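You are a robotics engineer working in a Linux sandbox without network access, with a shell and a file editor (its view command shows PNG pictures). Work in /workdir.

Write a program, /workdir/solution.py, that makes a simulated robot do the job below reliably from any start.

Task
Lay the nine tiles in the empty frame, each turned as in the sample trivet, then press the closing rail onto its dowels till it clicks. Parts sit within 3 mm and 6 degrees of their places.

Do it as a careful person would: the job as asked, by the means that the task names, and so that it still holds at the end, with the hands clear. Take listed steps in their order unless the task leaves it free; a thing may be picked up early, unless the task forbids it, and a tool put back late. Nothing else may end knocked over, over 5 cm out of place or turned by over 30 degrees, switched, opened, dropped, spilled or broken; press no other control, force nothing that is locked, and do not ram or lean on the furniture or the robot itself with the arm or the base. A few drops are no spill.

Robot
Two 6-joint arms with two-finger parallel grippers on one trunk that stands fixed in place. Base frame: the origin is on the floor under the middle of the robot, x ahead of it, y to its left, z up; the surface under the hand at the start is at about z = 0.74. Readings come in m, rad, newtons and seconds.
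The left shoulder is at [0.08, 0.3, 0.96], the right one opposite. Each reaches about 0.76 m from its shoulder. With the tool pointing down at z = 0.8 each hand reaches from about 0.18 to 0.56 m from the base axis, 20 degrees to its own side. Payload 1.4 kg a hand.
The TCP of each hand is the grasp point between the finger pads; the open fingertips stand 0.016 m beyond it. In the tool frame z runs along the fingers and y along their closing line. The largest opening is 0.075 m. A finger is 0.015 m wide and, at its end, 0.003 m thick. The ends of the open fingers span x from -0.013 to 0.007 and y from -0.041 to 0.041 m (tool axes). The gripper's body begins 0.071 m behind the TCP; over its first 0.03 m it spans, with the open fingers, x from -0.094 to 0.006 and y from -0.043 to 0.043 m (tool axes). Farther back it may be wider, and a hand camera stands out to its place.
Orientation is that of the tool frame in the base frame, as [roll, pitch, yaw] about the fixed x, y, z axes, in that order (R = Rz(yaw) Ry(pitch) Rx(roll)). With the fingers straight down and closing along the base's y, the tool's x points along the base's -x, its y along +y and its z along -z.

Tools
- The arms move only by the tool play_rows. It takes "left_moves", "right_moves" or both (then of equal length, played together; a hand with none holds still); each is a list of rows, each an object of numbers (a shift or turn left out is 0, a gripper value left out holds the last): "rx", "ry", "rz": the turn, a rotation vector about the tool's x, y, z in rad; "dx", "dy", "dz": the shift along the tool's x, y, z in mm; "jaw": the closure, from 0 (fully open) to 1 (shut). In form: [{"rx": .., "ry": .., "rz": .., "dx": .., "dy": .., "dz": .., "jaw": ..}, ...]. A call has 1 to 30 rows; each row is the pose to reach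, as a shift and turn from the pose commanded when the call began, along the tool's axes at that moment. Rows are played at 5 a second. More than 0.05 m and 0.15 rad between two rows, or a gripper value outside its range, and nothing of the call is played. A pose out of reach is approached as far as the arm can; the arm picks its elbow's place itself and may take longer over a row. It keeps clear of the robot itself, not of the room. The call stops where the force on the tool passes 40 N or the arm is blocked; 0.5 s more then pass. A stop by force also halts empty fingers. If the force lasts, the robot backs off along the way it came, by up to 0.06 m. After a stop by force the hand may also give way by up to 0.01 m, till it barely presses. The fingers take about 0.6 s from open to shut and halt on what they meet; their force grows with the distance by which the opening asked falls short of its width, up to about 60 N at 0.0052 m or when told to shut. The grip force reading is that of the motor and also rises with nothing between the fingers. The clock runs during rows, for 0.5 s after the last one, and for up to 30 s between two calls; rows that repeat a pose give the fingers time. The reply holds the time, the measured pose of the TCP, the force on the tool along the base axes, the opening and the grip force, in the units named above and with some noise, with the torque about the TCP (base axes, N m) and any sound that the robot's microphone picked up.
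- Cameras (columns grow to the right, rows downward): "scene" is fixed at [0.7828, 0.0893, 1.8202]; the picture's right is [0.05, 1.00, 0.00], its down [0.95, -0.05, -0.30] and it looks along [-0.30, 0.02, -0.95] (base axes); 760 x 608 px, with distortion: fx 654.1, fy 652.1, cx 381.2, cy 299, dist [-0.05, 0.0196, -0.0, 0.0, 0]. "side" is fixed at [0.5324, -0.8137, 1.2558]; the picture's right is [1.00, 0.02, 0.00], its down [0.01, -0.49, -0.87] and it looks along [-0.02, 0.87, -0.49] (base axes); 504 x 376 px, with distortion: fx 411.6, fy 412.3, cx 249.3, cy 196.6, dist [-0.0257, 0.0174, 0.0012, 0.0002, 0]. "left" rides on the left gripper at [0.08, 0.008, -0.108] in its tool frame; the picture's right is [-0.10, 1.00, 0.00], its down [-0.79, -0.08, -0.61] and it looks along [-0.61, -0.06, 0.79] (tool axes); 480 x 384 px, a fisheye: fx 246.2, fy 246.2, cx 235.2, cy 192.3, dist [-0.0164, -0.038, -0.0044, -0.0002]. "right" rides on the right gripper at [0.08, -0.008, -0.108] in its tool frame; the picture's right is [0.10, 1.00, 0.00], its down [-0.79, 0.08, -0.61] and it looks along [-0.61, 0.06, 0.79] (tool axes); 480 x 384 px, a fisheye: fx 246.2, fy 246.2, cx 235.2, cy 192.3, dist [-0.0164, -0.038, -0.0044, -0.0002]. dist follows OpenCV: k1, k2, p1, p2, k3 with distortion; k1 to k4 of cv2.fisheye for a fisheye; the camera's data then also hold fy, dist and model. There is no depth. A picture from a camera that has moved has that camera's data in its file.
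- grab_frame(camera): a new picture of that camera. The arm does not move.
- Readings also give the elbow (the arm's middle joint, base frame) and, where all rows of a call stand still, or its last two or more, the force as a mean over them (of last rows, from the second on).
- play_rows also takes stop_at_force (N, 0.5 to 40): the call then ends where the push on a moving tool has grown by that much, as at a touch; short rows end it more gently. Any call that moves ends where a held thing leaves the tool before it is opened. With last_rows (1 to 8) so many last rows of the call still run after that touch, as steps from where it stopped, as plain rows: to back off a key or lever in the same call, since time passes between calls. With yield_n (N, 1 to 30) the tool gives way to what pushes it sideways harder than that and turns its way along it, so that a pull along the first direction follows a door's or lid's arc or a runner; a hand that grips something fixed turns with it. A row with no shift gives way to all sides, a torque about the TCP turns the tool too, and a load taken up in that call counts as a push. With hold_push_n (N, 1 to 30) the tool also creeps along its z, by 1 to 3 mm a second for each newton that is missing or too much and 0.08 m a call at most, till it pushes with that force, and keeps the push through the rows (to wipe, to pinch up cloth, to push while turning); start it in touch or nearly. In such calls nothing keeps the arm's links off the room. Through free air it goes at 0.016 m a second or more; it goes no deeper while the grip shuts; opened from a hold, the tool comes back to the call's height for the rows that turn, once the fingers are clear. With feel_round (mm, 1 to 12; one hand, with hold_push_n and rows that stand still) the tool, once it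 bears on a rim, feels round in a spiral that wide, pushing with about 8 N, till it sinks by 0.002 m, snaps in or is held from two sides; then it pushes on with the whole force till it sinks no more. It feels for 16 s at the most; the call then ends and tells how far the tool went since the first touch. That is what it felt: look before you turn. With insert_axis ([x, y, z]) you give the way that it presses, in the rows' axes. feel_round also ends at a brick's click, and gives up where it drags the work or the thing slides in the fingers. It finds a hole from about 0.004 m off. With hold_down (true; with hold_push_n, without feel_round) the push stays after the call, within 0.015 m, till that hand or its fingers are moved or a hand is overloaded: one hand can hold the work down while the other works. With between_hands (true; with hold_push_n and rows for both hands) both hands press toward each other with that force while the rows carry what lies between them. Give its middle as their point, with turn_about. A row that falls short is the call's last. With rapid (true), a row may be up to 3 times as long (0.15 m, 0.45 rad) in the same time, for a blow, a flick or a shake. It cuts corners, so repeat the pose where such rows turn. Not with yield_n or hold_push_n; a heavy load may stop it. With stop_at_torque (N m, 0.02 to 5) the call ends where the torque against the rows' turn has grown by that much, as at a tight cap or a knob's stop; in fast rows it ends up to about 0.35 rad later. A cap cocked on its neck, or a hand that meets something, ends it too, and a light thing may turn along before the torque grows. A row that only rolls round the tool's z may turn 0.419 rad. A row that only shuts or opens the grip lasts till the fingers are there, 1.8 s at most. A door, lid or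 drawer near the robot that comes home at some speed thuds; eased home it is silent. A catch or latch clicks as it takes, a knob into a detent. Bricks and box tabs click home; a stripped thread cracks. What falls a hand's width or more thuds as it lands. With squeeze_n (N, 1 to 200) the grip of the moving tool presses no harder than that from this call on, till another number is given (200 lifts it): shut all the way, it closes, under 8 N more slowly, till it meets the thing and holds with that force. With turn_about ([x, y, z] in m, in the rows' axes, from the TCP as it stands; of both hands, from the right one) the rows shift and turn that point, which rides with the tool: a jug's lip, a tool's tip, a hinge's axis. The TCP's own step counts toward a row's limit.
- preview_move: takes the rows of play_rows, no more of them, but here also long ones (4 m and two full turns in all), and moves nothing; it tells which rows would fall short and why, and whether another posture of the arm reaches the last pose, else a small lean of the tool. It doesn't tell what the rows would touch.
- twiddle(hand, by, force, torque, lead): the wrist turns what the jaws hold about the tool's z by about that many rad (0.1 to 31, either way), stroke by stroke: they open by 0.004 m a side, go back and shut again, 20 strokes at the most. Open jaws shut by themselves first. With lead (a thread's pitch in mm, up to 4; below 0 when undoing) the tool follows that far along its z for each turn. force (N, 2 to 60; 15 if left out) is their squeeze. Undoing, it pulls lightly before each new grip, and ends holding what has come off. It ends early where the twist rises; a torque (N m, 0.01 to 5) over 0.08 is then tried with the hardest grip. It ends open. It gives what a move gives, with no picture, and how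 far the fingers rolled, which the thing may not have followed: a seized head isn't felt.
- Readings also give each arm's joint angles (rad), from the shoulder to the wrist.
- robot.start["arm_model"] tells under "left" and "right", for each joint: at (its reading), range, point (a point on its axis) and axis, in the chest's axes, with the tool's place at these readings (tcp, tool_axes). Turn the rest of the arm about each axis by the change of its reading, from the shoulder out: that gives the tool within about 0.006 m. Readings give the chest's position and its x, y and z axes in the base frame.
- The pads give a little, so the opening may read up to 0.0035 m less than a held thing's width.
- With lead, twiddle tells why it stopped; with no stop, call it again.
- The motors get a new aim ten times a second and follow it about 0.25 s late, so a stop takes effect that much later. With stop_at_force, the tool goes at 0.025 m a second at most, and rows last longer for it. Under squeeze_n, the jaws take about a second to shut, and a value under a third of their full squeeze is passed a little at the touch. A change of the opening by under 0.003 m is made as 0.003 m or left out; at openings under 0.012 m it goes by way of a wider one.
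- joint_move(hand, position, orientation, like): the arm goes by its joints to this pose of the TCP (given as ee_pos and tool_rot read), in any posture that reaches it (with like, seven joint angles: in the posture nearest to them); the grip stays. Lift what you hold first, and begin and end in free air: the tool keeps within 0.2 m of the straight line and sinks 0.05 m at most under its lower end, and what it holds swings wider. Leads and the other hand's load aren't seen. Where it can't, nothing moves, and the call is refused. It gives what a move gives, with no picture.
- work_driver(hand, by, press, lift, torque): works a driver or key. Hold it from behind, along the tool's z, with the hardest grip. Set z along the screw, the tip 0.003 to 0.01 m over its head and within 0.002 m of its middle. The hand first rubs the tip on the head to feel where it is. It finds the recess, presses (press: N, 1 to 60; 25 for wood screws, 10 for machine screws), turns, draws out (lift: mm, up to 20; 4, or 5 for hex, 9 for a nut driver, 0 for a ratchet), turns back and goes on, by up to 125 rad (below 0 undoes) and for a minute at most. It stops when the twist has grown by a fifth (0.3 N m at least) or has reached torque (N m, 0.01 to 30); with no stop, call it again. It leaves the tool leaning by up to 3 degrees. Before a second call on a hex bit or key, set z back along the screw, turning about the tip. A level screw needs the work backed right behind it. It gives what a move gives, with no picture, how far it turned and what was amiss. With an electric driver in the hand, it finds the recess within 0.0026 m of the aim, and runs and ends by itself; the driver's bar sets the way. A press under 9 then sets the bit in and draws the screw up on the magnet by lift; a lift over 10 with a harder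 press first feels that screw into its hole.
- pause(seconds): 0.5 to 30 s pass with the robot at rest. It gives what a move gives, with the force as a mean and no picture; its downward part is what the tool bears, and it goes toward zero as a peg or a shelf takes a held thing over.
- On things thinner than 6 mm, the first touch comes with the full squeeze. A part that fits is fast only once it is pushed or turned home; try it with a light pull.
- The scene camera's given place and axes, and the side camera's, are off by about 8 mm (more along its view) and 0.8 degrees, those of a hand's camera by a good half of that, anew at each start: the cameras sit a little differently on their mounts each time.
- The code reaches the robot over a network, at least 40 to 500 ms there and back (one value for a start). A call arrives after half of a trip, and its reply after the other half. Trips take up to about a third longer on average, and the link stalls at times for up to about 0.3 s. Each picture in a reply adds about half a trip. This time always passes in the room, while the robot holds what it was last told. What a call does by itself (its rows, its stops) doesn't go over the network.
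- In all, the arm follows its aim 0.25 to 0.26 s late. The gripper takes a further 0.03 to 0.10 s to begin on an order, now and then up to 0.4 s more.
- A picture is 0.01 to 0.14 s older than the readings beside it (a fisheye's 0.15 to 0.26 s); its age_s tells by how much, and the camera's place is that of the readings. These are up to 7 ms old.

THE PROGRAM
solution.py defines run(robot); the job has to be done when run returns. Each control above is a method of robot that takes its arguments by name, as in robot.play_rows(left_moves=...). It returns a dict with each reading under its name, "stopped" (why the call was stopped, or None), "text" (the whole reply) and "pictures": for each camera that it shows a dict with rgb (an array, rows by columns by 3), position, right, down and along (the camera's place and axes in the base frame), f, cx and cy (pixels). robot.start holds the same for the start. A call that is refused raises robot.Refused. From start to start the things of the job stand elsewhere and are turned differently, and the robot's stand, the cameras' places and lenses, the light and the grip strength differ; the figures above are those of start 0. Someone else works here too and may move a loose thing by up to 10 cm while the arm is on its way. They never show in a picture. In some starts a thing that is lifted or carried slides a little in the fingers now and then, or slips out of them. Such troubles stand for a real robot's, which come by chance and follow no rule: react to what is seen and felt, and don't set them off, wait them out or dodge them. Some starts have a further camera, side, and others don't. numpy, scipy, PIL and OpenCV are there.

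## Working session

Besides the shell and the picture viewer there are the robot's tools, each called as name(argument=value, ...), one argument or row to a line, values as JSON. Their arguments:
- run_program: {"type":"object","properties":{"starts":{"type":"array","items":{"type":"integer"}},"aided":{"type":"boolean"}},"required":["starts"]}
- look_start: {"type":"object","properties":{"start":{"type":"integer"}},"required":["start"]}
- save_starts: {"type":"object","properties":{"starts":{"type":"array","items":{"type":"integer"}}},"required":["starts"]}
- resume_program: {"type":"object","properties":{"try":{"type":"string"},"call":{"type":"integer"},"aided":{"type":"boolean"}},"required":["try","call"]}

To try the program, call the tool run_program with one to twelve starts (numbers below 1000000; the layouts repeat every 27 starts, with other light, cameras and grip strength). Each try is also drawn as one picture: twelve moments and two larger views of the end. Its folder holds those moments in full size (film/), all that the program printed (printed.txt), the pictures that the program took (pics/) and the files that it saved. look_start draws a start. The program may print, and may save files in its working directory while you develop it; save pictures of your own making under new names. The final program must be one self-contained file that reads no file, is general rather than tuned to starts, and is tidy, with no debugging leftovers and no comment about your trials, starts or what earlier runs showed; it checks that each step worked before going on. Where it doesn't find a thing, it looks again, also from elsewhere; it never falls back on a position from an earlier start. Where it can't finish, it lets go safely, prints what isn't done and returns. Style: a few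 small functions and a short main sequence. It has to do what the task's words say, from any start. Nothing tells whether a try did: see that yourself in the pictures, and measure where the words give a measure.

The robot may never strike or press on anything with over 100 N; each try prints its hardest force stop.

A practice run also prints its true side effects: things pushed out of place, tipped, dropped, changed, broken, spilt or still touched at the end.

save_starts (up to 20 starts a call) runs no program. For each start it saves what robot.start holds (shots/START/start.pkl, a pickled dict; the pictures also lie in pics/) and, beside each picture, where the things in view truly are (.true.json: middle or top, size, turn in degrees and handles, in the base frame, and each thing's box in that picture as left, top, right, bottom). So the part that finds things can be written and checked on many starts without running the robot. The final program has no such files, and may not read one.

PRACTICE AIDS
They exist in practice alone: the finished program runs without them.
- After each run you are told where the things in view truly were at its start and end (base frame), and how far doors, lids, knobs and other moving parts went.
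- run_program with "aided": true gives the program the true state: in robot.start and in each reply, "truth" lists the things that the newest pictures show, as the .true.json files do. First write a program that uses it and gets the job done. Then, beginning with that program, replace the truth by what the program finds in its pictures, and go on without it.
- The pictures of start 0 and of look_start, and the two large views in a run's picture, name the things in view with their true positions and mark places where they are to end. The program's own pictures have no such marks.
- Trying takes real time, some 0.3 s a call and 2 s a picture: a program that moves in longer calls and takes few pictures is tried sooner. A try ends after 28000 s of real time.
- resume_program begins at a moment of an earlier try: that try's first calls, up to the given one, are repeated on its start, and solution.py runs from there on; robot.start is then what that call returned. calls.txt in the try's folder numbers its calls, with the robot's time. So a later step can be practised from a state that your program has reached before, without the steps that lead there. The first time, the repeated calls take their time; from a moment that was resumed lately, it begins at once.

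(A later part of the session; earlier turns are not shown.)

View /workdir/v/a.png

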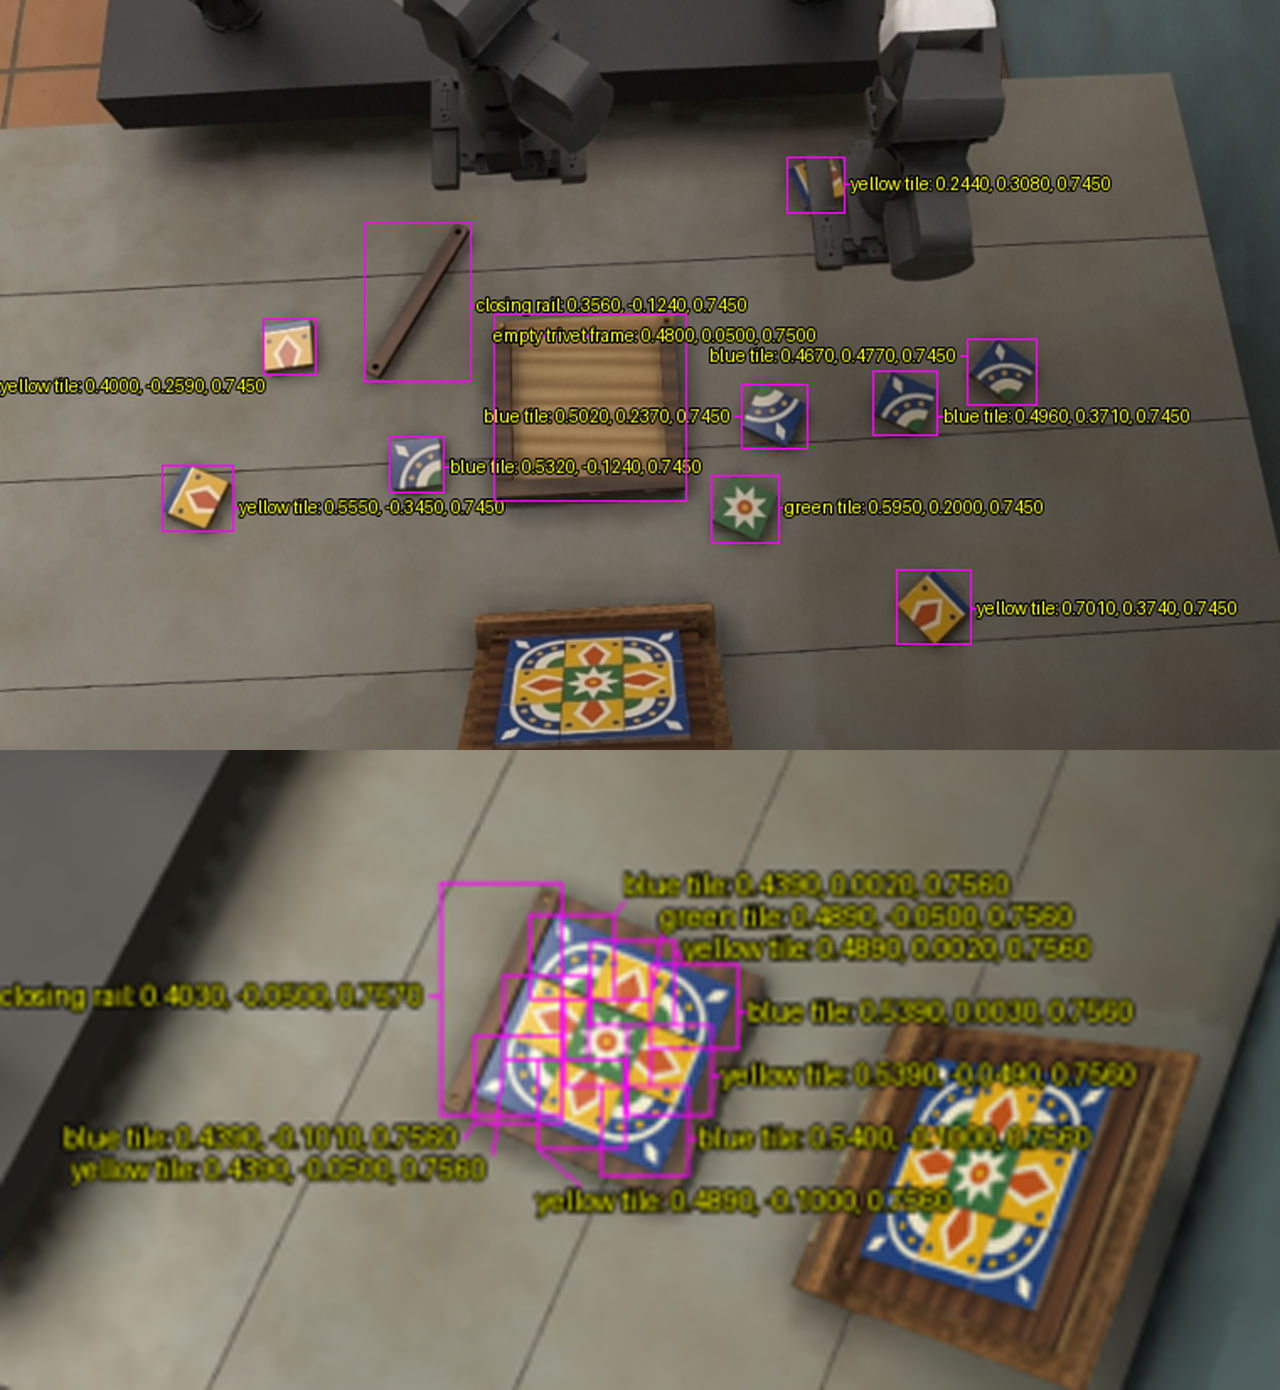

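run_program(
  starts=[144,145,146,147,148,149,150,151,152,153,154,155],
  aided=false,
)

```text
start 144: the program ran to its end; ended at 786 s after 447 calls; force stops 0; side effects: none; picture: runs/033_start144/film.png
truly, at the start (base frame, m): green tile middle [0.632, 0.067, 0.745], turned -138.0 degrees; yellow tile middle [0.607, -0.203, 0.745], turned -124.0 degrees; blue tile middle [0.522, 0.131, 0.745], turned -91.0 degrees; yellow tile middle [0.55, -0.397, 0.745], turned 130.0 degrees; blue tile middle [0.552, -0.309, 0.745], turned -83.0 degrees; yellow tile middle [0.614, 0.17, 0.745], turned 70.0 degrees; blue tile middle [0.411, 0.364, 0.745], turned -111.0 degrees; yellow tile middle [0.445, 0.123, 0.745], turned -170.0 degrees; blue tile middle [0.227, 0.104, 0.745], turned 95.0 degrees; closing rail middle [0.36, -0.2, 0.745], turned 163.0 degrees; empty trivet frame middle [0.48, -0.05, 0.75], turned -90.0 degrees
truly, at the end (base frame, m): green tile middle [0.481, -0.049, 0.756], turned -90.0 degrees; yellow tile middle [0.481, -0.101, 0.756], turned -180.0 degrees; blue tile middle [0.531, 0.002, 0.756], turned 0.0 degrees; yellow tile middle [0.43, -0.051, 0.756], turned 90.0 degrees; blue tile middle [0.531, -0.101, 0.756], turned -90.0 degrees; yellow tile middle [0.481, 0.001, 0.756], turned 0.0 degrees; blue tile middle [0.431, -0.101, 0.756], turned -180.0 degrees; yellow tile middle [0.531, -0.049, 0.756], turned -90.0 degrees; blue tile middle [0.431, 0.001, 0.756], turned 90.0 degrees; closing rail middle [0.395, -0.05, 0.757], turned -90.0 degrees

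start 145: the program ran to its end; ended at 986 s after 529 calls; force stops 0; side effects: none; picture: runs/033_start145/film.png
truly, at the start (base frame, m): green tile middle [0.417, 0.207, 0.745], turned 86.0 degrees; yellow tile middle [0.379, -0.384, 0.745], turned -170.0 degrees; blue tile middle [0.654, 0.054, 0.745], turned 115.0 degrees; yellow tile middle [0.634, -0.345, 0.745], turned -22.0 degrees; blue tile middle [0.491, -0.385, 0.745], turned -163.0 degrees; yellow tile middle [0.576, 0.179, 0.745], turned 113.0 degrees; blue tile middle [0.635, -0.11, 0.745], turned -95.0 degrees; yellow tile middle [0.283, 0.033, 0.745], turned 104.0 degrees; blue tile middle [0.454, 0.026, 0.745], turned -148.0 degrees; closing rail middle [0.402, -0.291, 0.745], turned 165.0 degrees; empty trivet frame middle [0.48, -0.15, 0.75], turned -90.0 degrees
truly, at the end (base frame, m): green tile middle [0.482, -0.15, 0.756], turned -90.0 degrees; yellow tile middle [0.532, -0.149, 0.756], turned -90.0 degrees; blue tile middle [0.432, -0.098, 0.756], turned 90.0 degrees; yellow tile middle [0.482, -0.201, 0.756], turned -180.0 degrees; blue tile middle [0.431, -0.201, 0.756], turned -180.0 degrees; yellow tile middle [0.432, -0.15, 0.756], turned 90.0 degrees; blue tile middle [0.532, -0.2, 0.756], turned -90.0 degrees; yellow tile middle [0.482, -0.098, 0.756], turned 0.0 degrees; blue tile middle [0.532, -0.098, 0.756], turned 0.0 degrees; closing rail middle [0.396, -0.149, 0.757], turned 90.0 degrees; empty trivet frame middle [0.48, -0.149, 0.75], turned -90.0 degrees

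start 146: the program ran to its end; ended at 995 s after 523 calls; force stops 0; side effects: none; picture: runs/033_start146/film.png
truly, at the start (base frame, m): green tile middle [0.611, 0.089, 0.745], turned -139.0 degrees; yellow tile middle [0.658, -0.304, 0.745], turned 135.0 degrees; blue tile middle [0.388, -0.019, 0.745], turned -179.0 degrees; yellow tile middle [0.45, -0.32, 0.745], turned -104.0 degrees; blue tile middle [0.657, -0.394, 0.745], turned 80.0 degrees; yellow tile middle [0.524, 0.217, 0.745], turned -41.0 degrees; blue tile middle [0.455, 0.132, 0.745], turned -93.0 degrees; yellow tile middle [0.545, 0.309, 0.745], turned -89.0 degrees; blue tile middle [0.287, 0.166, 0.745], turned 76.0 degrees; closing rail middle [0.575, -0.38, 0.745], turned 99.0 degrees; empty trivet frame middle [0.53, -0.1, 0.75], turned -90.0 degrees
truly, at the end (base frame, m): green tile middle [0.531, -0.099, 0.756], turned -90.0 degrees; yellow tile middle [0.531, -0.151, 0.756], turned 180.0 degrees; blue tile middle [0.48, -0.151, 0.756], turned 180.0 degrees; yellow tile middle [0.581, -0.099, 0.756], turned -90.0 degrees; blue tile middle [0.481, -0.048, 0.756], turned 90.0 degrees; yellow tile middle [0.531, -0.049, 0.756], turned 0.0 degrees; blue tile middle [0.581, -0.151, 0.756], turned -90.0 degrees; yellow tile middle [0.481, -0.1, 0.756], turned 90.0 degrees; blue tile middle [0.581, -0.049, 0.756], turned 0.0 degrees; closing rail middle [0.445, -0.1, 0.757], turned 90.0 degrees
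Trying again: the blue tile does not lie where it was.
Trying again: the right arm stopped: stopped in row 6 (right hand): the held thing left the tool; the commanded pose is now the measured one.

start 147: the program ran to its end; ended at 1049 s after 605 calls; force stops 0; side effects: none; picture: runs/033_start147/film.png
truly, at the start (base frame, m): green tile middle [0.431, 0.248, 0.745], turned 21.0 degrees; yellow tile middle [0.396, -0.2, 0.745], turned -72.0 degrees; blue tile middle [0.342, -0.08, 0.745], turned 155.0 degrees; yellow tile middle [0.36, -0.371, 0.745], turned 8.0 degrees; blue tile middle [0.512, -0.349, 0.745], turned -50.0 degrees; yellow tile middle [0.534, 0.313, 0.745], turned 23.0 degrees; blue tile middle [0.676, 0.146, 0.745], turned -85.0 degrees; yellow tile middle [0.501, 0.14, 0.745], turned 152.0 degrees; blue tile middle [0.388, 0.123, 0.745], turned 63.0 degrees; closing rail middle [0.381, -0.277, 0.745], turned 176.0 degrees; empty trivet frame middle [0.53, -0.05, 0.75], turned -90.0 degrees
truly, at the end (base frame, m): green tile middle [0.531, -0.05, 0.756], turned 0.0 degrees; yellow tile middle [0.481, -0.051, 0.756], turned 90.0 degrees; blue tile middle [0.481, -0.101, 0.756], turned -180.0 degrees; yellow tile middle [0.531, 0.001, 0.756], turned 0.0 degrees; blue tile middle [0.581, -0.101, 0.756], turned -90.0 degrees; yellow tile middle [0.531, -0.101, 0.756], turned -180.0 degrees; blue tile middle [0.581, 0.001, 0.756], turned 0.0 degrees; yellow tile middle [0.581, -0.049, 0.756], turned -90.0 degrees; blue tile middle [0.481, 0.001, 0.756], turned 90.0 degrees; closing rail middle [0.445, -0.05, 0.757], turned -90.0 degrees
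Trying again: the blue tile does not lie where it was.
Trying again: the blue tile does not lie where it was.

start 148: the program ran to its end; ended at 857 s after 499 calls; force stops 0; side effects: none; picture: runs/033_start148/film.png
truly, at the start (base frame, m): green tile middle [0.523, 0.106, 0.745], turned 33.0 degrees; yellow tile middle [0.548, -0.222, 0.745], turned 162.0 degrees; blue tile middle [0.646, 0.215, 0.745], turned 150.0 degrees; yellow tile middle [0.325, -0.204, 0.745], turned 39.0 degrees; blue tile middle [0.604, -0.332, 0.745], turned -21.0 degrees; yellow tile middle [0.391, 0.113, 0.745], turned -15.0 degrees; blue tile middle [0.336, -0.104, 0.745], turned -170.0 degrees; yellow tile middle [0.417, 0.264, 0.745], turned -95.0 degrees; blue tile middle [0.549, 0.349, 0.745], turned 77.0 degrees; closing rail middle [0.308, -0.361, 0.745], turned 49.0 degrees; empty trivet frame middle [0.48, -0.05, 0.75], turned -90.0 degrees
truly, at the end (base frame, m): green tile middle [0.481, -0.05, 0.756], turned 0.0 degrees; yellow tile middle [0.481, -0.101, 0.756], turned 180.0 degrees; blue tile middle [0.43, -0.101, 0.756], turned 180.0 degrees; yellow tile middle [0.481, 0.001, 0.756], turned -1.0 degrees; blue tile middle [0.532, 0.001, 0.756], turned 0.0 degrees; yellow tile middle [0.531, -0.05, 0.756], turned -90.0 degrees; blue tile middle [0.531, -0.101, 0.756], turned -90.0 degrees; yellow tile middle [0.431, -0.05, 0.756], turned 91.0 degrees; blue tile middle [0.431, 0.001, 0.756], turned 90.0 degrees; closing rail middle [0.395, -0.05, 0.757], turned 90.0 degrees
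Trying again: the blue tile does not lie where it was.

start 149: the program ran to its end; ended at 1069 s after 709 calls; force stops 0; side effects: none; picture: runs/033_start149/film.png
truly, at the start (base frame, m): green tile middle [0.385, -0.006, 0.745], turned -72.0 degrees; yellow tile middle [0.529, -0.245, 0.745], turned -77.0 degrees; blue tile middle [0.369, 0.081, 0.745], turned 155.0 degrees; yellow tile middle [0.639, -0.375, 0.745], turned -78.0 degrees; blue tile middle [0.719, -0.259, 0.745], turned 100.0 degrees; yellow tile middle [0.532, 0.27, 0.745], turned 61.0 degrees; blue tile middle [0.554, 0.112, 0.745], turned -175.0 degrees; yellow tile middle [0.68, -0.015, 0.745], turned 49.0 degrees; blue tile middle [0.274, 0.231, 0.745], turned -13.0 degrees; closing rail middle [0.4, -0.387, 0.745], turned 104.0 degrees; empty trivet frame middle [0.53, -0.1, 0.75], turned -90.0 degrees
truly, at the end (base frame, m): green tile middle [0.532, -0.1, 0.756], turned -90.0 degrees; yellow tile middle [0.582, -0.1, 0.756], turned -90.0 degrees; blue tile middle [0.582, -0.049, 0.756], turned 0.0 degrees; yellow tile middle [0.532, -0.151, 0.756], turned 180.0 degrees; blue tile middle [0.481, -0.049, 0.756], turned 90.0 degrees; yellow tile middle [0.532, -0.049, 0.756], turned 0.0 degrees; blue tile middle [0.482, -0.151, 0.756], turned 180.0 degrees; yellow tile middle [0.482, -0.101, 0.756], turned 90.0 degrees; blue tile middle [0.582, -0.151, 0.756], turned -90.0 degrees; closing rail middle [0.446, -0.1, 0.757], turned -90.0 degrees

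start 150: the program ran to its end; ended at 872 s after 521 calls; force stops 0; side effects: none; picture: runs/033_start150/film.png
truly, at the start (base frame, m): green tile middle [0.313, -0.024, 0.745], turned -145.0 degrees; yellow tile middle [0.392, -0.086, 0.745], turned 85.0 degrees; blue tile middle [0.489, 0.226, 0.745], turned 132.0 degrees; yellow tile middle [0.306, -0.24, 0.745], turned -149.0 degrees; blue tile middle [0.45, -0.267, 0.745], turned -10.0 degrees; yellow tile middle [0.578, 0.21, 0.745], turned -94.0 degrees; blue tile middle [0.705, 0.307, 0.745], turned -176.0 degrees; yellow tile middle [0.38, 0.237, 0.745], turned -55.0 degrees; blue tile middle [0.584, 0.387, 0.745], turned 11.0 degrees; closing rail middle [0.568, -0.138, 0.745], turned 18.0 degrees; empty trivet frame middle [0.48, 0.05, 0.75], turned -90.0 degrees
truly, at the end (base frame, m): green tile middle [0.482, 0.051, 0.756], turned -180.0 degrees; yellow tile middle [0.482, -0.002, 0.756], turned -180.0 degrees; blue tile middle [0.431, -0.002, 0.756], turned 180.0 degrees; yellow tile middle [0.432, 0.051, 0.756], turned 90.0 degrees; blue tile middle [0.532, -0.001, 0.756], turned -90.0 degrees; yellow tile middle [0.532, 0.05, 0.756], turned -90.0 degrees; blue tile middle [0.431, 0.101, 0.756], turned 90.0 degrees; yellow tile middle [0.482, 0.101, 0.756], turned 0.0 degrees; blue tile middle [0.532, 0.101, 0.756], turned 0.0 degrees; closing rail middle [0.396, 0.05, 0.757], turned 90.0 degrees
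Trying again: the fingers did not close on the green tile.

start 151: the program ran to its end; ended at 1038 s after 560 calls; force stops 0; side effects: none; picture: runs/033_start151/film.png
truly, at the start (base frame, m): green tile middle [0.374, 0.336, 0.745], turned 73.0 degrees; yellow tile middle [0.531, -0.507, 0.745], turned 134.0 degrees; blue tile middle [0.318, 0.197, 0.745], turned -74.0 degrees; yellow tile middle [0.324, -0.179, 0.745], turned -71.0 degrees; blue tile middle [0.413, -0.364, 0.745], turned -142.0 degrees; yellow tile middle [0.401, 0.09, 0.745], turned -81.0 degrees; blue tile middle [0.672, 0.157, 0.745], turned -155.0 degrees; yellow tile middle [0.558, 0.119, 0.745], turned 155.0 degrees; blue tile middle [0.567, 0.222, 0.745], turned -88.0 degrees; closing rail middle [0.322, -0.287, 0.745], turned -179.0 degrees; empty trivet frame middle [0.48, -0.1, 0.75], turned -90.0 degrees
truly, at the end (base frame, m): green tile middle [0.482, -0.101, 0.756], turned 90.0 degrees; yellow tile middle [0.432, -0.1, 0.756], turned 90.0 degrees; blue tile middle [0.532, -0.049, 0.756], turned 0.0 degrees; yellow tile middle [0.532, -0.1, 0.756], turned -90.0 degrees; blue tile middle [0.532, -0.152, 0.756], turned -90.0 degrees; yellow tile middle [0.482, -0.152, 0.756], turned -180.0 degrees; blue tile middle [0.431, -0.049, 0.756], turned 90.0 degrees; yellow tile middle [0.482, -0.049, 0.756], turned 0.0 degrees; blue tile middle [0.431, -0.152, 0.756], turned 180.0 degrees; closing rail middle [0.396, -0.1, 0.757], turned -90.0 degrees
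Trying again: the left arm stopped: stopped in row 10 (left hand): the held thing left the tool; the commanded pose is now the measured one.

start 152: the program ran to its end; ended at 1374 s after 693 calls; force stops 0; side effects: none; picture: runs/033_start152/film.png
truly, at the start (base frame, m): green tile middle [0.402, 0.199, 0.745], turned 125.0 degrees; yellow tile middle [0.432, -0.189, 0.745], turned -21.0 degrees; blue tile middle [0.501, 0.15, 0.745], turned 81.0 degrees; yellow tile middle [0.628, -0.161, 0.745], turned 52.0 degrees; blue tile middle [0.453, -0.35, 0.745], turned 97.0 degrees; yellow tile middle [0.703, 0.245, 0.745], turned -44.0 degrees; blue tile middle [0.308, 0.007, 0.745], turned 97.0 degrees; yellow tile middle [0.587, 0.289, 0.745], turned 142.0 degrees; blue tile middle [0.449, 0.319, 0.745], turned 63.0 degrees; closing rail middle [0.665, -0.303, 0.745], turned -128.0 degrees; empty trivet frame middle [0.48, 0.0, 0.75], turned -90.0 degrees
truly, at the end (base frame, m): green tile middle [0.489, 0.003, 0.756], turned 87.0 degrees; yellow tile middle [0.539, 0.001, 0.756], turned -93.0 degrees; blue tile middle [0.537, -0.051, 0.756], turned -93.0 degrees; yellow tile middle [0.491, 0.054, 0.756], turned -3.0 degrees; blue tile middle [0.437, -0.046, 0.756], turned 178.0 degrees; yellow tile middle [0.439, 0.005, 0.756], turned 87.0 degrees; blue tile middle [0.542, 0.052, 0.756], turned -3.0 degrees; yellow tile middle [0.487, -0.048, 0.756], turned 177.0 degrees; blue tile middle [0.442, 0.056, 0.756], turned 87.0 degrees; closing rail middle [0.403, 0.006, 0.757], turned -92.0 degrees
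Trying again: the blue tile does not lie where it was.

start 153: the program ran to its end; ended at 976 s after 435 calls; force stops 0; side effects: none; picture: runs/033_start153/film.png
truly, at the start (base frame, m): green tile middle [0.323, 0.393, 0.745], turned -48.0 degrees; yellow tile middle [0.613, -0.143, 0.745], turned -21.0 degrees; blue tile middle [0.463, 0.219, 0.745], turned 152.0 degrees; yellow tile middle [0.5, -0.292, 0.745], turned 155.0 degrees; blue tile middle [0.327, -0.105, 0.745], turned -162.0 degrees; yellow tile middle [0.66, 0.218, 0.745], turned -53.0 degrees; blue tile middle [0.634, 0.316, 0.745], turned 80.0 degrees; yellow tile middle [0.296, 0.269, 0.745], turned -127.0 degrees; blue tile middle [0.521, 0.306, 0.745], turned 139.0 degrees; closing rail middle [0.427, -0.204, 0.745], turned -88.0 degrees; empty trivet frame middle [0.48, 0.05, 0.75], turned -90.0 degrees
truly, at the end (base frame, m): green tile middle [0.482, 0.05, 0.756], turned 0.0 degrees; yellow tile middle [0.532, 0.05, 0.756], turned -90.0 degrees; blue tile middle [0.532, -0.001, 0.756], turned -90.0 degrees; yellow tile middle [0.432, 0.049, 0.756], turned 90.0 degrees; blue tile middle [0.532, 0.101, 0.756], turned 0.0 degrees; yellow tile middle [0.482, 0.101, 0.756], turned 0.0 degrees; blue tile middle [0.432, 0.101, 0.756], turned 90.0 degrees; yellow tile middle [0.482, -0.001, 0.756], turned 180.0 degrees; blue tile middle [0.431, -0.001, 0.756], turned 180.0 degrees; closing rail middle [0.396, 0.05, 0.757], turned -90.0 degrees

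start 154: the program ran to its end; ended at 1098 s after 581 calls; force stops 0; side effects: none; picture: runs/033_start154/film.png
truly, at the start (base frame, m): green tile middle [0.344, 0.197, 0.745], turned -20.0 degrees; yellow tile middle [0.745, -0.374, 0.745], turned 61.0 degrees; blue tile middle [0.56, 0.116, 0.745], turned -164.0 degrees; yellow tile middle [0.552, -0.285, 0.745], turned -64.0 degrees; blue tile middle [0.56, -0.377, 0.745], turned 56.0 degrees; yellow tile middle [0.334, 0.313, 0.745], turned 67.0 degrees; blue tile middle [0.766, 0.157, 0.745], turned -145.0 degrees; yellow tile middle [0.366, 0.027, 0.745], turned -84.0 degrees; blue tile middle [0.466, 0.159, 0.745], turned 112.0 degrees; closing rail middle [0.475, -0.398, 0.745], turned -84.0 degrees; empty trivet frame middle [0.53, -0.05, 0.75], turned -90.0 degrees
truly, at the end (base frame, m): green tile middle [0.532, -0.052, 0.756], turned -90.0 degrees; yellow tile middle [0.482, -0.05, 0.756], turned 90.0 degrees; blue tile middle [0.481, -0.102, 0.756], turned 180.0 degrees; yellow tile middle [0.532, 0.0, 0.756], turned 0.0 degrees; blue tile middle [0.582, 0.0, 0.756], turned 0.0 degrees; yellow tile middle [0.531, -0.102, 0.756], turned 180.0 degrees; blue tile middle [0.482, 0.001, 0.756], turned 90.0 degrees; yellow tile middle [0.582, -0.051, 0.756], turned -90.0 degrees; blue tile middle [0.582, -0.102, 0.756], turned -90.0 degrees; closing rail middle [0.446, -0.05, 0.757], turned 90.0 degrees

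start 155: the program ran to its end; ended at 912 s after 547 calls; force stops 0; side effects: none; picture: runs/033_start155/film.png
truly, at the start (base frame, m): green tile middle [0.632, 0.172, 0.745], turned -121.0 degrees; yellow tile middle [0.3, -0.038, 0.745], turned 23.0 degrees; blue tile middle [0.54, 0.3, 0.745], turned -135.0 degrees; yellow tile middle [0.333, -0.137, 0.745], turned 141.0 degrees; blue tile middle [0.436, -0.149, 0.745], turned 137.0 degrees; yellow tile middle [0.326, 0.196, 0.745], turned 73.0 degrees; blue tile middle [0.552, 0.401, 0.745], turned -159.0 degrees; yellow tile middle [0.394, 0.297, 0.745], turned 89.0 degrees; blue tile middle [0.407, 0.204, 0.745], turned -108.0 degrees; closing rail middle [0.569, -0.193, 0.745], turned -89.0 degrees; empty trivet frame middle [0.48, 0.05, 0.75], turned -90.0 degrees
truly, at the end (base frame, m): green tile middle [0.482, 0.05, 0.756], turned -90.0 degrees; yellow tile middle [0.532, 0.05, 0.756], turned -90.0 degrees; blue tile middle [0.532, -0.001, 0.756], turned -90.0 degrees; yellow tile middle [0.482, -0.001, 0.756], turned -180.0 degrees; blue tile middle [0.432, 0.101, 0.756], turned 90.0 degrees; yellow tile middle [0.482, 0.102, 0.756], turned 0.0 degrees; blue tile middle [0.431, -0.001, 0.756], turned -180.0 degrees; yellow tile middle [0.432, 0.049, 0.756], turned 90.0 degrees; blue tile middle [0.532, 0.102, 0.756], turned 0.0 degrees; closing rail middle [0.396, 0.05, 0.757], turned -90.0 degrees
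Trying again: the blue tile does not lie where it was.
Trying again: the right arm stopped: stopped in row 6 (right hand): the held thing left the tool; the commanded pose is now the measured one.
```

```bash
cd /workdir && md5sum solution.py && wc -l solution.py && python3 -m py_compile solution.py && echo compiled && grep -nE "open\(|truth|pickle|imwrite|np\.load|np\.save" solution.py; sed -n 1,30p solution.py; sed -n '/^def run/,$p' solution.py
```

```text
7e45da19adfa7797376739a86f66febb  solution.py
1711 solution.py
compiled
"""Lays nine tiles in a trivet frame as in the sample, then presses the closing rail onto its dowels.

The fixed camera maps the table. All close work is steered by the hand cameras, which measure the
things against the fingers. Tiles go in row by row from the back wall: each is set down a little
short of its cell, where there is room for the fingers, and is then pushed home with the fingertips.
"""
import itertools
from contextlib import suppress
from dataclasses import dataclass, replace

import cv2
import numpy as np
from scipy import fft, ndimage
from scipy.spatial.transform import Rotation

MM = 0.001
DEG = np.pi / 180
QUARTER = np.pi / 2


class Failed(Exception):
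    """A step did not work."""


# ---------------------------------------------------------------- poses (4 x 4 matrices)

def shift(x=0.0, y=0.0, z=0.0):
    pose = np.eye(4)
    pose[:3, 3] = x, y, z
    return pose
def run(robot):
    arms, table = [Arm(robot, name) for name in ('right', 'left')], Table()
    try:
        get_ready(robot, table, arms)
        for _ in range(MOST_STEPS):
            if table.clicked or table.mishaps >= MOST_MISHAPS:
                break
            do_next_step(robot, table, arms)
    except Failed as reason:
        print(f'Stopping: {reason}.')
    for arm in arms:
        let_go(table, arm)
    if not table.closed:
        print(f'Not done: the rail is not seen to be home; {len(table.laid)} of the {len(CELLS)} tiles are laid.')
```

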